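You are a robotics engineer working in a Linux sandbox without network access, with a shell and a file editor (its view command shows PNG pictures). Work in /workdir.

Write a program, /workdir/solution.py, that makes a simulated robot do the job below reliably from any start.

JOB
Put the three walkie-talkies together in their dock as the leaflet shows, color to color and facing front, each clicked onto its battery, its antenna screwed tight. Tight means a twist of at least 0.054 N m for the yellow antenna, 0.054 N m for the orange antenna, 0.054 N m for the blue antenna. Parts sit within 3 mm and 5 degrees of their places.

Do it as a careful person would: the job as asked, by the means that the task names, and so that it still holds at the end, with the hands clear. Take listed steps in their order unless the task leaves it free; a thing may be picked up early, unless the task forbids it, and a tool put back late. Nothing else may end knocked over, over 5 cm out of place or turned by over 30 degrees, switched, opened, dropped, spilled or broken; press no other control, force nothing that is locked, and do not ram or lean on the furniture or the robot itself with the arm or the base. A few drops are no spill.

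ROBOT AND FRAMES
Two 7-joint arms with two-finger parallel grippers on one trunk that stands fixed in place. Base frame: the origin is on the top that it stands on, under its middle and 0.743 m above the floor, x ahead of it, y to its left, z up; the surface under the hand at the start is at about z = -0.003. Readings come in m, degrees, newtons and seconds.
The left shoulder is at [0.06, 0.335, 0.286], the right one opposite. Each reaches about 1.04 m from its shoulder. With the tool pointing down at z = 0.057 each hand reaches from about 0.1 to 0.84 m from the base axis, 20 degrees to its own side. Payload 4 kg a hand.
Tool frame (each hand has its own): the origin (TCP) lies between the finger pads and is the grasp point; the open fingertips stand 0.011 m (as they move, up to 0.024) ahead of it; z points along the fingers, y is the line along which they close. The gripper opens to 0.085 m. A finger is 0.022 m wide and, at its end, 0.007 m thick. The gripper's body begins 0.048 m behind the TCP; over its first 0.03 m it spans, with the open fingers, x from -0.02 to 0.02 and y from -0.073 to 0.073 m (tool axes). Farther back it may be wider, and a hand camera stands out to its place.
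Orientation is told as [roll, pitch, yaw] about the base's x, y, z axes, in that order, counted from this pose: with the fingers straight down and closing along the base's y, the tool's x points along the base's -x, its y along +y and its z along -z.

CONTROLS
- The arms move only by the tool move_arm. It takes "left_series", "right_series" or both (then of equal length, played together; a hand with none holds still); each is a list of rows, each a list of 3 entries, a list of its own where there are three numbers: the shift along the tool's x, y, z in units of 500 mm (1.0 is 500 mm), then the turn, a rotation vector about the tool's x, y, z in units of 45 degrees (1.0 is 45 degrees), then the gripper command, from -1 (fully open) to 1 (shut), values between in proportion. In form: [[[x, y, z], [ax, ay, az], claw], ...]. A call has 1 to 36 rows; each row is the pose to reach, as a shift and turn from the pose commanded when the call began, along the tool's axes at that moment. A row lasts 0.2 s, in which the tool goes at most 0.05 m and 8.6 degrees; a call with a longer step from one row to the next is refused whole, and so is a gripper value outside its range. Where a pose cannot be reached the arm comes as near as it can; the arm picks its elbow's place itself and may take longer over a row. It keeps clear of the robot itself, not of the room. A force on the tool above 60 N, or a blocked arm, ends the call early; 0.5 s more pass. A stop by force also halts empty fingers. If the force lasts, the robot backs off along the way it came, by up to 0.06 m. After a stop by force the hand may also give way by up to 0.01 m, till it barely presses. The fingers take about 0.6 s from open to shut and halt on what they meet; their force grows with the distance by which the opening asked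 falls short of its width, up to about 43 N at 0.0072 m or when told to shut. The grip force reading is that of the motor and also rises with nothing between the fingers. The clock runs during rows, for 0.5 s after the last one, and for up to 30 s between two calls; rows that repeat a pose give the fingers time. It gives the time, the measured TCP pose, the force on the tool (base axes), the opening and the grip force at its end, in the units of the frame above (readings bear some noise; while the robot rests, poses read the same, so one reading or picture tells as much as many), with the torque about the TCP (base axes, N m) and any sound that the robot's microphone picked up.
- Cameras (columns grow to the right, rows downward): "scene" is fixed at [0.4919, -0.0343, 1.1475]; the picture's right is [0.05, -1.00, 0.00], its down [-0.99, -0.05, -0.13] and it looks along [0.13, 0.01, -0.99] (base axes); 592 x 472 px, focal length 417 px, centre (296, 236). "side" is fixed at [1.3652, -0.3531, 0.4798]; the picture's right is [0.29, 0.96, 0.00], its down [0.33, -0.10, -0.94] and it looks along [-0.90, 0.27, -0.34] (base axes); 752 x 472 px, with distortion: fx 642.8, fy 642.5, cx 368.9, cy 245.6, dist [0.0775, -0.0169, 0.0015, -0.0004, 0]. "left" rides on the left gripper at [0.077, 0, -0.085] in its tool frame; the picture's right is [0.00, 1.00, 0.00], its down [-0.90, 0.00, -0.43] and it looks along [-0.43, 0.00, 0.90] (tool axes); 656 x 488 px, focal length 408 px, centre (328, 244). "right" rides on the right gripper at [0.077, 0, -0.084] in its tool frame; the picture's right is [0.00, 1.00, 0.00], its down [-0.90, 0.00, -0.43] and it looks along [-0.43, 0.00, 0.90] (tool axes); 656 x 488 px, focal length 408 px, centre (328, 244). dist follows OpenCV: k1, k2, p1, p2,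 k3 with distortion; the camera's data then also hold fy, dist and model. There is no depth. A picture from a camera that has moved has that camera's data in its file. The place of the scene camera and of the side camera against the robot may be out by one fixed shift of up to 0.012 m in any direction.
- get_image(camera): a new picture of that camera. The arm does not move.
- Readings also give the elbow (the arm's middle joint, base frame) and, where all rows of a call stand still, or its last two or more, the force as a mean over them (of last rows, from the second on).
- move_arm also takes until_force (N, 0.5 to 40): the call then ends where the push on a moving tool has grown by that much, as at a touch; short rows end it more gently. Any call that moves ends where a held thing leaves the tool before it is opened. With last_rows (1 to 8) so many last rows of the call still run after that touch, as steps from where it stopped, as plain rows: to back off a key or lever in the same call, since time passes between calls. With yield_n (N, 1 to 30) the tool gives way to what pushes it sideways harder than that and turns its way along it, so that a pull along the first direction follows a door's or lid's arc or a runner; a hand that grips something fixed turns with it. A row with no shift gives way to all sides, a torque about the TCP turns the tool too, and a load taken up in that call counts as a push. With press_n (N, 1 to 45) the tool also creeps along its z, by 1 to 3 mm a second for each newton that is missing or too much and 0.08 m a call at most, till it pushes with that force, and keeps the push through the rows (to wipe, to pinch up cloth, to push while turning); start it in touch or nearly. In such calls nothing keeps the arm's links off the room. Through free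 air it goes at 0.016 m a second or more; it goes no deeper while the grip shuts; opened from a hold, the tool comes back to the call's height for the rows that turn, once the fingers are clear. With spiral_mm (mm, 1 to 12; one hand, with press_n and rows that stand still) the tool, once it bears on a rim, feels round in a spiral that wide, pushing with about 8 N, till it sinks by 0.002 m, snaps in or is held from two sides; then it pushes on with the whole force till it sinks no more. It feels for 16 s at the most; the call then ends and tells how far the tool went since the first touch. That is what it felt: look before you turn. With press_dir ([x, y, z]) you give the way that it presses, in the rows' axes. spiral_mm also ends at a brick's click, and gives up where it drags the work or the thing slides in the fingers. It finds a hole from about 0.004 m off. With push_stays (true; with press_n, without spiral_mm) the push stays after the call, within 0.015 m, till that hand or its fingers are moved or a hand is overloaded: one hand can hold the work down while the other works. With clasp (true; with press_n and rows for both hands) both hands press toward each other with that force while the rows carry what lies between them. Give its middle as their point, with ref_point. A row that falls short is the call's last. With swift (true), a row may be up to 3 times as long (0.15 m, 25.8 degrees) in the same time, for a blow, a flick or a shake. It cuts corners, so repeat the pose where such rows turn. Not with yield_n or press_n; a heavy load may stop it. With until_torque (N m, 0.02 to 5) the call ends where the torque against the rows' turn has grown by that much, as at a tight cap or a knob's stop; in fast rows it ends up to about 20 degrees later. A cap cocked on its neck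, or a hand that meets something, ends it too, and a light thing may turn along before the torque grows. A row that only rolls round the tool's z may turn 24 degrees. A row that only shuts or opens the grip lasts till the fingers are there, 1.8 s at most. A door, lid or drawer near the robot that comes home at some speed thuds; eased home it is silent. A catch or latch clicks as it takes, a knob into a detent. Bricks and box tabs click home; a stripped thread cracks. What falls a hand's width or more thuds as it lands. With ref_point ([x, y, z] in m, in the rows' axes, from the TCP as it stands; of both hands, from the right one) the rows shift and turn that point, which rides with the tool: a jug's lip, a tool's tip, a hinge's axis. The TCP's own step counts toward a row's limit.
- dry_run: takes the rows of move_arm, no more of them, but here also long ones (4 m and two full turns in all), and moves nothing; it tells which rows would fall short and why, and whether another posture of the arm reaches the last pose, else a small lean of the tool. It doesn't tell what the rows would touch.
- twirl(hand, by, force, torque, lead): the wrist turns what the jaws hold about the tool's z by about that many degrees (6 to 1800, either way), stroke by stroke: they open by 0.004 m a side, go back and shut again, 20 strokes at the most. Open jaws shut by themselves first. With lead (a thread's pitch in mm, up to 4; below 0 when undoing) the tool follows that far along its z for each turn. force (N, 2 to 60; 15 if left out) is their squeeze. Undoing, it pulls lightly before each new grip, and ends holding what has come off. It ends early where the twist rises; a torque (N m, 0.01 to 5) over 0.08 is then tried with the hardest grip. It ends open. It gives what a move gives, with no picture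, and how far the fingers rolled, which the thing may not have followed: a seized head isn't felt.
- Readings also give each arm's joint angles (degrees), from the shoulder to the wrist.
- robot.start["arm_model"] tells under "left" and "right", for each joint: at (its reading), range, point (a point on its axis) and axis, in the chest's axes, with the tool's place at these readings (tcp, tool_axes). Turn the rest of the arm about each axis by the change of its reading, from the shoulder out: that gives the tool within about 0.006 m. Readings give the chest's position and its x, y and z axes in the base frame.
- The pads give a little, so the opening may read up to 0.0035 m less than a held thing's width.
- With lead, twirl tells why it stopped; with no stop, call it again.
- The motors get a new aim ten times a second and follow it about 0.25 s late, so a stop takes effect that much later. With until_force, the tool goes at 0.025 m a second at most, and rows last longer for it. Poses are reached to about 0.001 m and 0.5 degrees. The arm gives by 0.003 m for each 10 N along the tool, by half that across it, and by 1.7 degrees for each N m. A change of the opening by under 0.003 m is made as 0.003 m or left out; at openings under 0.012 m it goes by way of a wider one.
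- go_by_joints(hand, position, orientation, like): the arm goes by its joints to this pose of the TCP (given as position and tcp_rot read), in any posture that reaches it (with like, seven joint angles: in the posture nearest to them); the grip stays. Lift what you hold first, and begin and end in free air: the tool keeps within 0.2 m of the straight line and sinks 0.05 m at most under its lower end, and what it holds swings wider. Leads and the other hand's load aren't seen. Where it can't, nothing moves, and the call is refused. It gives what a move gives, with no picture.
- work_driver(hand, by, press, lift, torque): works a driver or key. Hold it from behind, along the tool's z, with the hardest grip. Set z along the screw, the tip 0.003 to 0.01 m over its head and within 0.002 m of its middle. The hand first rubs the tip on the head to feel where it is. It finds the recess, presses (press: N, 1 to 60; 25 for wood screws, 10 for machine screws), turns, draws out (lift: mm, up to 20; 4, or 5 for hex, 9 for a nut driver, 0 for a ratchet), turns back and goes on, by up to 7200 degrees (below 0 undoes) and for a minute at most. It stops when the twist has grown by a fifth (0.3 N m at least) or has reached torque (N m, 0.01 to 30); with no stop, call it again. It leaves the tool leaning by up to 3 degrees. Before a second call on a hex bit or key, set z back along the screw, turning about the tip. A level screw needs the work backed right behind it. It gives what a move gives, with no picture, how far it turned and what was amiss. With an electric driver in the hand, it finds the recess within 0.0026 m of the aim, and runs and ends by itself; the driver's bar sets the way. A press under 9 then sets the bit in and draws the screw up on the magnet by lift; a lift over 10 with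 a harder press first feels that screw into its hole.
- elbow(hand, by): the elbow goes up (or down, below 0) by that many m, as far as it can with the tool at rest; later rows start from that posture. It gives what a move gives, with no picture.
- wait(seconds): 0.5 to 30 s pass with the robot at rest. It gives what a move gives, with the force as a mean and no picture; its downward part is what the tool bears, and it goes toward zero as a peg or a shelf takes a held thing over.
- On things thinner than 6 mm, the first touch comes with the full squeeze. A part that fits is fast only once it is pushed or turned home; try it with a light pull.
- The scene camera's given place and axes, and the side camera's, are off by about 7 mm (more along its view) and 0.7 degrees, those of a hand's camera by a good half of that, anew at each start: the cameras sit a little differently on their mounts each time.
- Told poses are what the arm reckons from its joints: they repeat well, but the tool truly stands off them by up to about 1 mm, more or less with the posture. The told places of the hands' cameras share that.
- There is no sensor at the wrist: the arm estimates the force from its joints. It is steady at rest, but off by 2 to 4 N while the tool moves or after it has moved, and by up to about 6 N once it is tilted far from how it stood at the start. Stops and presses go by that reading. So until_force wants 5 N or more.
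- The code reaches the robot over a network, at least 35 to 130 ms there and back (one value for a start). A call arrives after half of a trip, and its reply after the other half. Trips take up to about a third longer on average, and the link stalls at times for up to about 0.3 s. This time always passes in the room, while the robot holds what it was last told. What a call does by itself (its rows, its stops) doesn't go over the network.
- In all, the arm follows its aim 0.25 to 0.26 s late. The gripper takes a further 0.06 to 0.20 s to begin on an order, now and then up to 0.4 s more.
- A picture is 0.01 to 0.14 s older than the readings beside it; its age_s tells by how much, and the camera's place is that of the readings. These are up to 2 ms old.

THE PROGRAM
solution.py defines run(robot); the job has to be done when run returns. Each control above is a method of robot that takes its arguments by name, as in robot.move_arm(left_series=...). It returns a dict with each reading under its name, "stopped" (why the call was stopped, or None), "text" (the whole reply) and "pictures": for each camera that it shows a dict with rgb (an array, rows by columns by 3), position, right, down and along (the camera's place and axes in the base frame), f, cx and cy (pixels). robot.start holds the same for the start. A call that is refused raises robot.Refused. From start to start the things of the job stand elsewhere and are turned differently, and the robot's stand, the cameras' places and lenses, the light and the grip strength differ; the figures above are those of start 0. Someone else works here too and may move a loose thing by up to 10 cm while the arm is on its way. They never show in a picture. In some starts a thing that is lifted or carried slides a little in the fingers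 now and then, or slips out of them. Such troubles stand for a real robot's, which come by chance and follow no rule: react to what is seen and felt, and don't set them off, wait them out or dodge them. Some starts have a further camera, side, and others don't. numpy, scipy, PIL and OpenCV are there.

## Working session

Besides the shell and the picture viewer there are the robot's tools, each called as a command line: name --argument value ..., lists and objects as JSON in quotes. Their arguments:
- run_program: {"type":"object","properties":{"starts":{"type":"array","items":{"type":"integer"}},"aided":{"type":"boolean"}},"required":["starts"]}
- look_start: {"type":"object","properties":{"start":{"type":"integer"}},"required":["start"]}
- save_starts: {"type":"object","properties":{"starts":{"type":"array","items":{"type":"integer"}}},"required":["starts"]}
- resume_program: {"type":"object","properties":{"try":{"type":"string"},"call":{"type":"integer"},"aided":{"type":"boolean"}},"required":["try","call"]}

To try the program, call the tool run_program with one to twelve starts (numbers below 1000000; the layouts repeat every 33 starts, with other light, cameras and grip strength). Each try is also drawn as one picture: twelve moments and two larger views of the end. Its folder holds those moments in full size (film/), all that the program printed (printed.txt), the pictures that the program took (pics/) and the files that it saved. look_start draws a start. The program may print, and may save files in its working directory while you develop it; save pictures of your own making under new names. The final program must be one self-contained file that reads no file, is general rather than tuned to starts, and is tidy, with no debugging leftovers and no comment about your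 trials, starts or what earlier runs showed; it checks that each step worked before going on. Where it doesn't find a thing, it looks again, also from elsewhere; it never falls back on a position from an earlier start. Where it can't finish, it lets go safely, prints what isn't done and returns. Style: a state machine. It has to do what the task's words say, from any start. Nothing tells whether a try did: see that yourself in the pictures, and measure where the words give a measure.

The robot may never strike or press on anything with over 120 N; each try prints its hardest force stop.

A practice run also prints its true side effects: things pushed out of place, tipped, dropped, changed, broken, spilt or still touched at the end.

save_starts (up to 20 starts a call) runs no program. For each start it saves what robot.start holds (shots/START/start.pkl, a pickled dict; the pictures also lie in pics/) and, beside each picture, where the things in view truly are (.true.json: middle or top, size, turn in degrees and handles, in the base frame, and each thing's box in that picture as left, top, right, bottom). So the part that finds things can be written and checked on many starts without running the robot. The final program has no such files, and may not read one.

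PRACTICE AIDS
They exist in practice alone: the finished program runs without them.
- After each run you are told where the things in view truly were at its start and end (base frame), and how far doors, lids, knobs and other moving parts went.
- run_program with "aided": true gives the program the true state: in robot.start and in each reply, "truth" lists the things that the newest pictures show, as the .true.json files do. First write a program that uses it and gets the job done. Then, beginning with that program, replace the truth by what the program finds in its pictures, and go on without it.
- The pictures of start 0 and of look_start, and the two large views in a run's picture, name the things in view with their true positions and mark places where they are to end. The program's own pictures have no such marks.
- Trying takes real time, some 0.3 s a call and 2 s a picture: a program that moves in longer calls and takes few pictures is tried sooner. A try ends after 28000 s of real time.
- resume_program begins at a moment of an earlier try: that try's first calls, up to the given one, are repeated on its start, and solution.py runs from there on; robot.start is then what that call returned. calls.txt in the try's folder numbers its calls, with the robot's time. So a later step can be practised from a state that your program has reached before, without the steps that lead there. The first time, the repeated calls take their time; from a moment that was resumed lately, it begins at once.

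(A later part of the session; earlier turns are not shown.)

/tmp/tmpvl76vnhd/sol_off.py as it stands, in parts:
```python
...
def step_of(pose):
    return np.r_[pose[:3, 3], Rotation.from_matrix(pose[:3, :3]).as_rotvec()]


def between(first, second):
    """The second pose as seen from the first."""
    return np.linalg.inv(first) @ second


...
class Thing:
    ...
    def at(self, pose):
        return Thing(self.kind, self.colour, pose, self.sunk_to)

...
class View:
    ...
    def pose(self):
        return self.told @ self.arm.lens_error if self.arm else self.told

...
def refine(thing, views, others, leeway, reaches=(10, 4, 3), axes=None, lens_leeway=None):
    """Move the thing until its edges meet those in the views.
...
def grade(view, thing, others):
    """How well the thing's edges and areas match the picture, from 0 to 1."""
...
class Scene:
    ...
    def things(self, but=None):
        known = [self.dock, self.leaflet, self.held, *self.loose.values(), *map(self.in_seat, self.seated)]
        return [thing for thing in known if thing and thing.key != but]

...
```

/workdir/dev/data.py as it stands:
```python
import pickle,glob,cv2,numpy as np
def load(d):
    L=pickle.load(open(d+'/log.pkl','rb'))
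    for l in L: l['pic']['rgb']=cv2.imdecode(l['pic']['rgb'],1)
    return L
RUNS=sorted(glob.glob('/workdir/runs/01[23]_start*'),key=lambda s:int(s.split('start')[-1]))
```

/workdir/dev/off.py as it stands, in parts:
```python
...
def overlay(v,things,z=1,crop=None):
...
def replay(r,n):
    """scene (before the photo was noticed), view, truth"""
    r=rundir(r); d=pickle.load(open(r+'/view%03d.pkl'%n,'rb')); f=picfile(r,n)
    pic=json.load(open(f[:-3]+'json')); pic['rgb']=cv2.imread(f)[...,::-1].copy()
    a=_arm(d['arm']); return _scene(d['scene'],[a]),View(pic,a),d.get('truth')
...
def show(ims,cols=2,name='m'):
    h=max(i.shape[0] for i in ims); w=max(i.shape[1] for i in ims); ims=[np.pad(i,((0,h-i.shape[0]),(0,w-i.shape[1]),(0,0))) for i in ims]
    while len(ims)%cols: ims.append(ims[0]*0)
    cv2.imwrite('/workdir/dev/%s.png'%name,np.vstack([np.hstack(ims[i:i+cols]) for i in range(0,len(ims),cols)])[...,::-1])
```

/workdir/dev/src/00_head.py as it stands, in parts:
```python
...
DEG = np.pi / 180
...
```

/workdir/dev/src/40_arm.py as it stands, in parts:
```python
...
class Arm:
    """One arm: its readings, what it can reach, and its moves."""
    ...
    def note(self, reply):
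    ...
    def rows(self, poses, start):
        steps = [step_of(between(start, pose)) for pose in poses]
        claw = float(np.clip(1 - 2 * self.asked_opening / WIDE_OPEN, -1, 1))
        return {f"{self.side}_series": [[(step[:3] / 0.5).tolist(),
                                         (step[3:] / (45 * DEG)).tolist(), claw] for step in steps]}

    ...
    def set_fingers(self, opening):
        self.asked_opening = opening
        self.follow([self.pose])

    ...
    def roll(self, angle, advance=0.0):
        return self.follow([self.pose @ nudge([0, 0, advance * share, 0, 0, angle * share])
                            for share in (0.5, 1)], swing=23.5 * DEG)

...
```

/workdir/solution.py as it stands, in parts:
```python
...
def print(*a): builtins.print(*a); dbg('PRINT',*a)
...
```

View /workdir/dev/m.png

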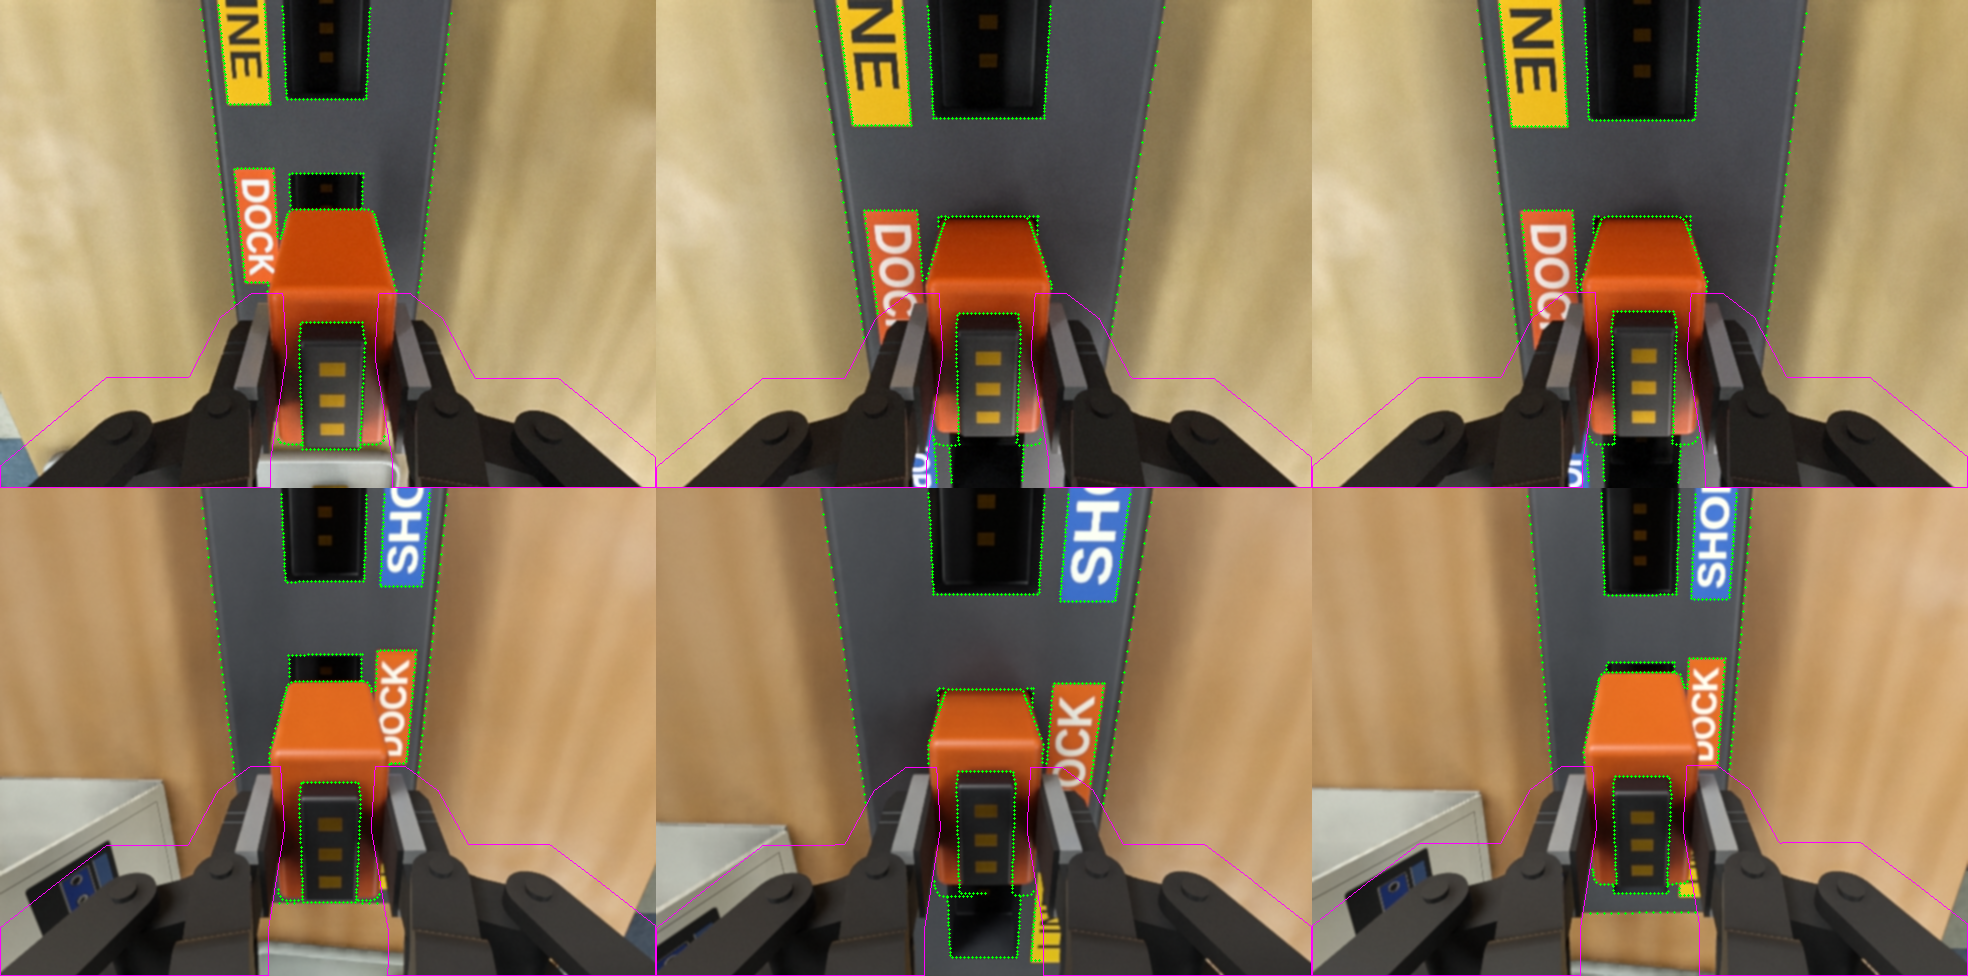

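```bash
cd /workdir && sed -n '/== SCREW antenna blue/,/== CHECK/p' runs/014_start5/dbg.txt | cut -c1-200; cat runs/011_start0/printed.txt | cut -c1-220 | head -40; grep -i twirl runs/00*/calls.txt | head; grep -h -i -A1 "rolled\|twist" runs/00[4-9]*/printed.txt | cut -c1-700 | head -12
```

```text
354 == SCREW antenna blue
355    . 289 move_ r 1 [351.9 -20.9 195.9] j [ 19  28 -41  99  21  61  99] F [-1.9, 0.6, 0.1] Mz 0.09 op 0.0265 0.1  
356    . 290 move_ r 1 [352.1 -21.1 195.8] j [ 19  28 -41  99  21  61  99] F [-2.0, 0.7, 0.2] Mz 0.1 op 0.0149 18.8  
360    . 291 move_ r 12 [352.3 -20.7 195.2] j [ 95  55  96 102 -54  88 -66] F [-2.7, 1.1, -0.9] Mz 0.09 op 0.0149 18.2  
360    . 292 move_ r 1 [352.3 -20.8 195.2] j [ 95  55  96 102 -54  88 -66] F [-2.3, 1.8, -1.0] Mz 0.06 op 0.0235 0.1  
364    . 293 move_ r 12 [351.9 -21.4 194.8] j [  3  46 -77  99  46  75  76] F [0.8, -0.2, -1.8] Mz 0.01 op 0.0235 0.1  
366    . 294 move_ r 1 [351.6 -21.1 194.7] j [  3  46 -77  99  46  75  76] F [1.0, -0.3, -1.6] Mz -0.03 op 0.0149 18.8  
369    . 295 move_ r 12 [351.5 -20.7 194.3] j [ 96  55  96 102 -55  88 -66] F [-1.3, -1.4, -1.2] Mz -0.01 op 0.0149 18.8  
370    . 296 move_ r 1 [351.6 -21.2 194.5] j [ 96  55  96 102 -54  87 -66] F [0.1, 0.2, -1.4] Mz 0.06 op 0.0235 0.1  
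374    . 297 move_ r 12 [352.9 -20.9 194.5] j [  3  46 -77  99  47  74  76] F [-1.1, -0.7, -0.7] Mz 0.05 op 0.0235 0.1  
375    . 298 move_ r 1 [352.4 -21.1 194.6] j [  3  45 -77  99  47  74  76] F [-1.2, -1.5, 0.4] Mz -0.01 op 0.0149 18.8  
379    . 299 move_ r 12 [351.7 -20.2 193.9] j [ 96  55  96 102 -55  87 -66] F [-0.8, -1.3, 0.1] Mz -0.02 op 0.0149 18.9  
380    . 300 move_ r 1 [351.6 -21.1 193.9] j [ 96  55  96 102 -54  87 -66] F [-0.4, -1.1, 1.4] Mz -0.12 op 0.0235 0.1  
383    . 301 move_ r 12 [352.5 -21.  193.2] j [  3  46 -77  99  47  75  76] F [-1.3, 0.6, -2.2] Mz -0.02 op 0.0235 0.1  
385    . 302 move_ r 1 [352.3 -20.8 193.2] j [  3  46 -77  99  47  75  76] F [-1.0, 0.1, -1.9] Mz 0.0 op 0.0149 19.0  
388    . 303 move_ r 12 [352.1 -20.8 192.7] j [ 95  55  96 102 -55  87 -66] F [0.5, 1.3, -1.9] Mz -0.04 op 0.0149 18.9  
389    . 304 move_ r 1 [351.6 -21.3 192.8] j [ 96  55  96 102 -54  87 -66] F [0.0, 0.8, -1.2] Mz 0.01 op 0.0235 0.0  
393    . 305 move_ r 12 [352.3 -21.3 192.8] j [  3  46 -77  99  47  75  75] F [-0.3, -0.6, 0.6] Mz 0.07 op 0.0235 0.1  
394    . 306 move_ r 1 [352.3 -21.2 192.7] j [  3  46 -77  99  47  75  75] F [-0.4, -0.6, 1.0] Mz 0.02 op 0.0149 18.8  
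398    . 307 move_ r 12 [351.7 -19.9 193.6] j [ 96  55  96 102 -54  87 -66] F [-0.8, 0.5, -0.1] Mz 0.09 op 0.0149 18.6  
399    . 308 move_ r 1 [352.5 -21.3 192.6] j [ 95  55  95 102 -55  87 -66] F [0.7, 1.8, -0.3] Mz -0.04 op 0.024 0.1  
399 PRINT The blue antenna holds a twist of 0.13 N m.
399 == CHECK antenna blue
(0, 0) True [ 0.5  0.5 15.1] [2.5, -2.1, -0.4] [0.35, 0.075, 0.193] 1
(1.2, 0) True [ 1.8 -0.3 15. ] [1.8, -0.5, -0.7] [0.35, 0.076, 0.193] 1
(-1.2, 0) True [-1.4 -0.6 15.2] [2.0, -1.5, -0.8] [0.348, 0.074, 0.193] 0
(0, 1.2) True [ 0.7  0.7 15.1] [0.9, -1.0, -1.1] [0.35, 0.074, 0.193] 1
(0, -1.2) True [ 1.3 -0.9 15. ] [0.3, -1.9, -1.2] [0.35, 0.076, 0.193] 1
(2.4, 0) True [ 3.4  0.5 15.1] [-1.7, -1.0, -0.8] [0.352, 0.077, 0.193] 1
(-2.4, 0) True [-1.3  0.2  8.5] [2.1, -1.2, 1.3] [0.349, 0.073, 0.2] 2
(0, 2.4) True [ 0.4  2.3 15.2] [0.3, 0.1, 1.2] [0.351, 0.073, 0.193] 1
(0, -2.4) True [ 0.9 -2.8  8.8] [-0.5, -0.7, 1.3] [0.348, 0.077, 0.2] 1
126.6 5.9 0.01 0.04 0.04 [-0.6, -0.4, 0.1] [-0.4, -0.6, -0.1] [0.3491, 0.0745, 0.2136] [0.35, 0.072, 0.192] -99.0 134.0 [95.0, 53.9, 86.6, 85.4, -53.5, 90.0, -64.4]
138.8 4.8 -0.1 -0.09 -0.1 [0.1, -1.7, 0.5] [-0.4, -1.3, -0.8] [0.3495, 0.0743, 0.2132] [0.349, 0.073, 0.192] 23.0 134.0 [95.1, 53.9, 86.7, 85.7, -53.7, 89.8, -64.3]
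150.6 5.7 0.02 -0.04 -0.1 [0.7, -1.5, 1.0] [0.9, -1.8, 1.0] [0.3486, 0.075, 0.2127] [0.349, 0.073, 0.191] 143.0 134.0 [95.1, 54.0, 86.5, 85.4, -53.5, 90.0, -64.5]
163.5 4.7 -0.03 -0.01 -0.01 [0.9, -0.2, 1.0] [0.2, 0.2, 0.1] [0.349, 0.0743, 0.2117] [0.349, 0.073, 0.19] -96.0 134.0 [95.1, 54.1, 86.6, 85.6, -53.6, 89.9, -64.3]
174.0 5.6 -0.3 -0.25 -0.25 [0.2, 0.5, 1.2] [0.6, 0.6, -0.1] [0.3488, 0.0752, 0.2119] [0.349, 0.073, 0.19] 138.0 134.0 [95.0, 54.1, 86.6, 85.6, -53.8, 90.0, -64.7]
184.8 4.9 -0.09 -0.09 -0.01 [-1.2, -1.5, 1.9] [-0.8, -0.6, 0.0] [0.3489, 0.0741, 0.211] [0.349, 0.073, 0.19] 134.0 134.0 [95.0, 54.1, 86.6, 85.8, -53.8, 89.9, -64.2]
runs/005_start0/calls.txt:53 149.2 s twirl
runs/005_start0/calls.txt:55 189.2 s twirl
runs/007_start0/calls.txt:53 148.1 s twirl
runs/007_start0/calls.txt:55 188.6 s twirl
runs/007_start0/calls.txt:56 200.4 s twirl
runs/007_start0/calls.txt:58 211.9 s twirl
runs/007_start0/calls.txt:60 223.6 s twirl
runs/007_start0/calls.txt:62 235.5 s twirl
runs/007_start0/calls.txt:64 247.8 s twirl
runs/007_start0/calls.txt:66 270.2 s twirl
twirl t 149.2 stop None [0.3485, 0.0761, 0.2128] [-0.2, 0.2, 45.6] F [0.1, -0.7, -1.0] M [0.18, -0.05, -0.13] op 0.0225 0.0 {'fingers rolled': 720.0, 'strokes': 5}
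    {'name': 'blue antenna', 'centre': [0.349, 0.074, 0.191], 'size': [0.015, 0.015, 0.075], 'yaw': 139.0, 'tilt': 0, 'foot_top_z': [0.154, 0.229]}
twirl t 189.2 stop the twist at the wrist rose to the torque asked for [0.3484, 0.0739, 0.2114] [-0.5, 0.4, 101.4] F [0.8, 0.4, -0.6] M [0.35, 0.09, -0.09] op 0.0225 0.0 {'fingers rolled': 332.0, 'strokes': 4}
    {'name': 'blue antenna', 'centre': [0.35, 0.073, 0.19], 'size': [0.015, 0.015, 0.075], 'yaw': 137.0, 'tilt': 0, 'foot_top_z': [0.153, 0.228]}
--
twirl0.075 t 200.4 stop the twist at the wrist rose to the torque asked for [0.3478, 0.0745, 0.211] [0.0, 0.3, 95.8] F [0.6, 0.5, -0.1] M [0.06, -0.11, -0.02] op 0.0225 0.0 {'fingers rolled': 2.0, 'strokes': 2}
    {'centre': [0.349, 0.073, 0.19], 'yaw': 137.0, 'tilt': 0} 11.006409645080566
--
twirl0.1 t 211.9 stop the twist at the wrist rose to the torque asked for [0.3478, 0.0755, 0.2109] [0.0, 0.0, 87.4] F [0.9, -0.8, -1.3] M [0.19, 0.07, -0.04] op 0.0225 0.1 {'fingers rolled': 2.0, 'strokes': 2}
    {'centre': [0.349, 0.073, 0.19], 'yaw': 137.0, 'tilt': 0} 22.281702995300293
--
twirl0.15 t 223.6 stop the twist at the wrist rose to the torque asked for [0.3476, 0.0755, 0.2105] [0.1, -0.2, 77.9] F [2.1, -1.1, 0.1] M [0.35, 0.32, 0.02] op 0.0225 0.0 {'fingers rolled': 2.0, 'strokes': 2}
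```

```bash
cd /workdir && cat > /tmp/exp.py <<'EOF'

def run(robot):
    import pickle
    st=pickle.load(open('/workdir/shots/5/start.pkl','rb')) if False else None
    a=Arm.__new__(Arm); a.robot=robot; a.side='right'; a.asked_opening=0.0235; a.note(robot.start)
    def tr():
        T={t['name']:t for t in robot.get_image(camera='scene').get('truth')}
        T.update({t['name']:t for t in robot.get_image(camera='right').get('truth')})
        return [(T[n]['centre'],T[n]['yaw'],T[n]['tilt']) for n in ('blue antenna','blue walkie-talkie','walkie-talkie dock') if n in T]
    def w(s):
        r=robot.wait(seconds=s); a.note(r); return float(a.moment[2])
    for s in (0.5,2,4): print('wait',s,[w(s) for _ in range(5)])
    r=robot.move_arm(**a.rows([a.pose]*8,a.pose)); print(r['text'][:600])
    print('rows',[robot.move_arm(**a.rows([a.pose]*8,a.pose))['right_moment'][2] for _ in range(4)])
    print(tr())
    r=robot.twirl(hand='right',by=1800,lead=1,torque=0.1,force=20); a.note(r); print(r['text'][:900]); print(tr())
    for op in (0.0102,0.0102,0.0102,0,0):
        a.set_fingers(op); z=w(1.5); a.roll(15*DEG); l=w(1.5); a.set_fingers(0.0235); o=w(1.5); a.roll(-15*DEG)
        print(op,'shut',z,'loaded',l,'open',o)
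    print(tr())
EOF
cat dev/src/00_head.py dev/src/40_arm.py /tmp/exp.py > solution.py
```

```text
(no output)
```

resume_program --try "runs/014_start5" --call 289 --aided true

```text
start 5: the program ran to its end; ended at 523 s after 62 calls; force stops 0; side effects: none; picture: runs/015_start5/film.png
truly, at the start (base frame, m): yellow battery middle [0.645, -0.157, 0.035], turned -51.0 degrees; orange battery middle [0.56, -0.211, 0.035], turned 134.0 degrees; blue battery middle [0.682, -0.093, 0.035], turned 134.0 degrees; yellow walkie-talkie middle [0.194, 0.104, 0.048], turned 140.0 degrees; yellow antenna middle [0.738, -0.15, 0.039], turned 134.0 degrees; orange walkie-talkie middle [0.202, 0.207, 0.048], turned 140.0 degrees; orange antenna middle [0.677, -0.21, 0.039], turned 134.0 degrees; blue walkie-talkie middle [0.302, 0.235, 0.048], turned 140.0 degrees; blue antenna middle [0.616, -0.269, 0.039], turned 134.0 degrees; walkie-talkie leaflet middle [0.393, -0.458, 0.13], turned 131.0 degrees; walkie-talkie dock middle [0.407, -0.066, 0.019], turned 141.0 degrees; walkie-talkie tray middle [0.225, 0.188, 0.004], turned 140.0 degrees
truly, at the end (base frame, m): yellow battery middle [0.476, -0.123, 0.045], turned 141.0 degrees; orange battery middle [0.407, -0.066, 0.045], turned 141.0 degrees; blue battery middle [0.339, -0.011, 0.045], turned 139.0 degrees; yellow walkie-talkie middle [0.476, -0.123, 0.116], turned 141.0 degrees; yellow antenna middle [0.738, -0.15, 0.039], turned 134.0 degrees; orange walkie-talkie middle [0.407, -0.066, 0.116], turned 141.0 degrees; orange antenna middle [0.677, -0.21, 0.039], turned 134.0 degrees; blue walkie-talkie middle [0.339, -0.011, 0.116], turned 139.0 degrees; blue antenna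 middle [0.351, -0.021, 0.19], turned -75.0 degrees; walkie-talkie dock middle [0.408, -0.067, 0.019], turned 141.0 degrees; walkie-talkie tray middle [0.225, 0.188, 0.004], turned 140.0 degrees; battery tray middle [0.645, -0.177, 0.006], turned 134.0 degrees; walkie-talkie leaflet middle [0.393, -0.458, 0.13], turned 131.0 degrees
wait 0.5 [0.1, 0.1, 0.1, 0.09, 0.09]
wait 2 [0.1, 0.1, 0.1, 0.1, 0.11]
wait 4 [0.1, 0.11, 0.1, 0.1, 0.1]
time_s: 398.1
left_position: [0.2502, 0.6633, 0.3842]
left_tcp_rot: [0.0, -0.2, -34.3]
left_contact_force: [-1.4, 0.8, -4.0]
left_mean force: [-1.54, 0.73, -3.92]
left_moment: [-0.14, -0.18, -0.07]
left_opening: 0.0853
left_grip_force: 0.1
left_joint angles: [-9.4, 15.4, 69.0, 83.3, -14.5, 91.1, -68.3]
left_elbow: [0.175, 0.3591, 0.6902]
right_position: [0.352, -0.021, 0.1957]
right_tcp_rot: [-0.4, -0.5, -13.9]
right_contact_force: [-2.0, 0.8, 0.1]
right_mean force: [-1.98, 0.79, 0.1]
right_moment: [0.07, -0.35, 0.1]
right_opening: 0.0232
right_grip_force: 0.0
right_joint angles: [19.0, 28.3, 
rows [0.1, 0.11, 0.11, 0.1]
[([0.352, -0.021, 0.193], -74.0, 0), ([0.34, -0.012, 0.116], 141.0, 0), ([0.408, -0.067, 0.019], 141.0, 0)]
time_s: 470.7
left_position: [0.2502, 0.6633, 0.3842]
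left_tcp_rot: [0.0, -0.2, -34.3]
left_contact_force: [-1.5, 0.7, -3.8]
left_mean force: [-1.45, 0.71, -3.89]
left_moment: [-0.11, -0.2, -0.08]
left_opening: 0.0853
left_grip_force: 0.0
left_joint angles: [-9.4, 15.4, 68.9, 83.3, -14.5, 91.1, -68.3]
left_elbow: [0.175, 0.3591, 0.6902]
right_position: [0.3514, -0.0211, 0.1939]
right_tcp_rot: [0.2, 0.0, 35.9]
right_contact_force: [-1.0, 2.6, -1.9]
right_mean force: [-0.95, 2.56, -1.9]
right_moment: [-0.21, -0.13, -0.07]
right_opening: 0.0224
right_grip_force: 0.1
right_joint angles: [70.1, 24.4, 33.2, 101.4, -15.6, 58.8, -175.0]
right_elbow: [0.1259, -0.1659, 0.6682]
chest position: [-0.0, 0.0, 0.2858]
chest axes: [[1.0, 0.0, 0.0], [0.0, 1.0, 0.0], [0.0, 0.0, 1.0]]
fingers rolled: 1030.0
strokes: 6
[([0.351, -0.021, 0.19], -24.0, 0), ([0.34, -0.012, 0.116], 140.0, 0), ([0.408, -0.067, 0.019], 141.0, 0)]
0.0102 shut -0.09 loaded -0.02 open -0.02
0.0102 shut 0.02 loaded -0.07 open -0.09
0.0102 shut 0.04 loaded 0.08 open 0.07
0 shut 0.02 loaded 0.16 open -0.15
0 shut -0.07 loaded 0.49 open 0.12
[([0.351, -0.021, 0.19], -75.0, 0), ([0.339, -0.011, 0.116], 139.0, 0), ([0.408, -0.067, 0.019], 141.0, 0)]
```

```bash
cd /workdir
cat > /tmp/a.py <<'EOF'
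from off import *
import copy
ims=[]
for r,n in (('014_start5',74),('014_start5',76),('014_start5',83),('014_start12',83),('014_start12',85),('014_start12',101),('014_start5',152),('014_start5',186),('014_start5',253),('014_start5',283),('014_start5',345),('014_start12',163)):
    s,v,_=replay(r,n); v2=copy.copy(v); v2.fingers=0*v.fingers
    o=s.things(s.held.key); out=[]
    for vv in (v,v2):
      for lee in ([.0003,.0003,.006,.004,.004,.004],[.004,.0003,.004,.004,.1,.004]):
        t=s.held.at(s.held.pose); refine(t,[vv],o,lee,(24,10,4,3),axes=v.arm.pose)
        d=v.arm.pose[:3,:3].T@(t.middle-s.held.middle)*1000; rot=step_of(between(v.arm.pose,t.pose)@np.linalg.inv(s.in_hand))[4]/DEG
        out.append('x%5.1f z%5.1f p%5.1f g%.2f'%(d[0],d[2],rot,grade(vv,t,o)))
    print(r,n,' | '.join(out)); ims.append(overlay(v2,[t])[150:,170:490])
show([cv2.resize(i,None,fx=1.4,fy=1.4) for i in ims],4)
EOF
dev/py /tmp/a.py
```

```text
014_start5 74 x  0.3 z  0.2 p -0.0 g0.86 | x  0.8 z -0.7 p -0.2 g0.89 | x  0.3 z  0.2 p -0.0 g0.84 | x  0.5 z -0.2 p -0.1 g0.86
014_start5 76 x  0.0 z  4.2 p -0.0 g0.83 | x -1.5 z  1.1 p -5.0 g0.82 | x  0.0 z  4.2 p -0.0 g0.82 | x -0.0 z  4.2 p -0.1 g0.82
014_start5 83 x  0.0 z  0.6 p -0.0 g0.81 | x -0.1 z  0.1 p -0.6 g0.79 | x -0.1 z  0.8 p  0.0 g0.79 | x  0.9 z  2.6 p  3.0 g0.82
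014_start12 83 x  0.0 z  7.1 p  0.1 g0.92 | x  0.8 z  5.5 p -0.1 g0.90 | x  0.1 z  7.1 p  0.1 g0.88 | x  0.2 z  7.0 p  0.4 g0.88
014_start12 85 x -0.1 z  5.8 p -0.0 g0.85 | x -2.2 z  3.5 p -5.2 g0.82 | x -0.1 z  6.2 p  0.1 g0.84 | x -2.4 z  4.0 p -5.1 g0.79
014_start12 101 x  0.0 z  3.8 p  0.0 g0.73 | x  2.5 z  1.7 p  8.5 g0.95 | x  0.0 z  3.8 p  0.0 g0.72 | x  2.4 z  1.8 p  8.5 g0.91
014_start5 152 x  0.1 z -0.4 p  0.2 g0.87 | x -0.2 z  0.1 p  0.6 g0.87 | x  0.1 z -0.4 p  0.2 g0.86 | x -0.0 z -0.2 p  0.5 g0.86
014_start5 186 x -0.0 z  5.2 p  0.2 g0.88 | x  1.3 z  4.4 p  1.1 g0.92 | x  0.0 z  5.1 p  0.1 g0.87 | x  1.3 z  4.5 p  1.1 g0.89
014_start5 253 x  0.2 z -0.3 p -0.1 g0.90 | x  0.2 z -0.4 p -0.3 g0.90 | x  0.3 z -0.3 p -0.1 g0.89 | x  0.3 z -0.5 p -0.3 g0.89
014_start5 283 x  0.0 z  1.1 p  0.0 g0.96 | x  0.8 z  0.3 p  0.4 g0.97 | x  0.1 z  1.1 p  0.0 g0.90 | x  0.5 z  0.8 p  0.6 g0.90
014_start5 345 x  0.0 z -0.0 p  0.0 g0.97 | x  0.3 z -0.6 p -0.3 g0.97 | x  0.0 z  0.0 p  0.0 g0.89 | x -0.1 z  0.6 p  0.6 g0.90
014_start12 163 x  0.1 z -0.4 p -0.0 g0.71 | x  0.3 z -0.5 p  0.1 g0.71 | x  0.1 z -0.3 p -0.0 g0.73 | x  0.3 z -0.5 p  0.1 g0.73
```

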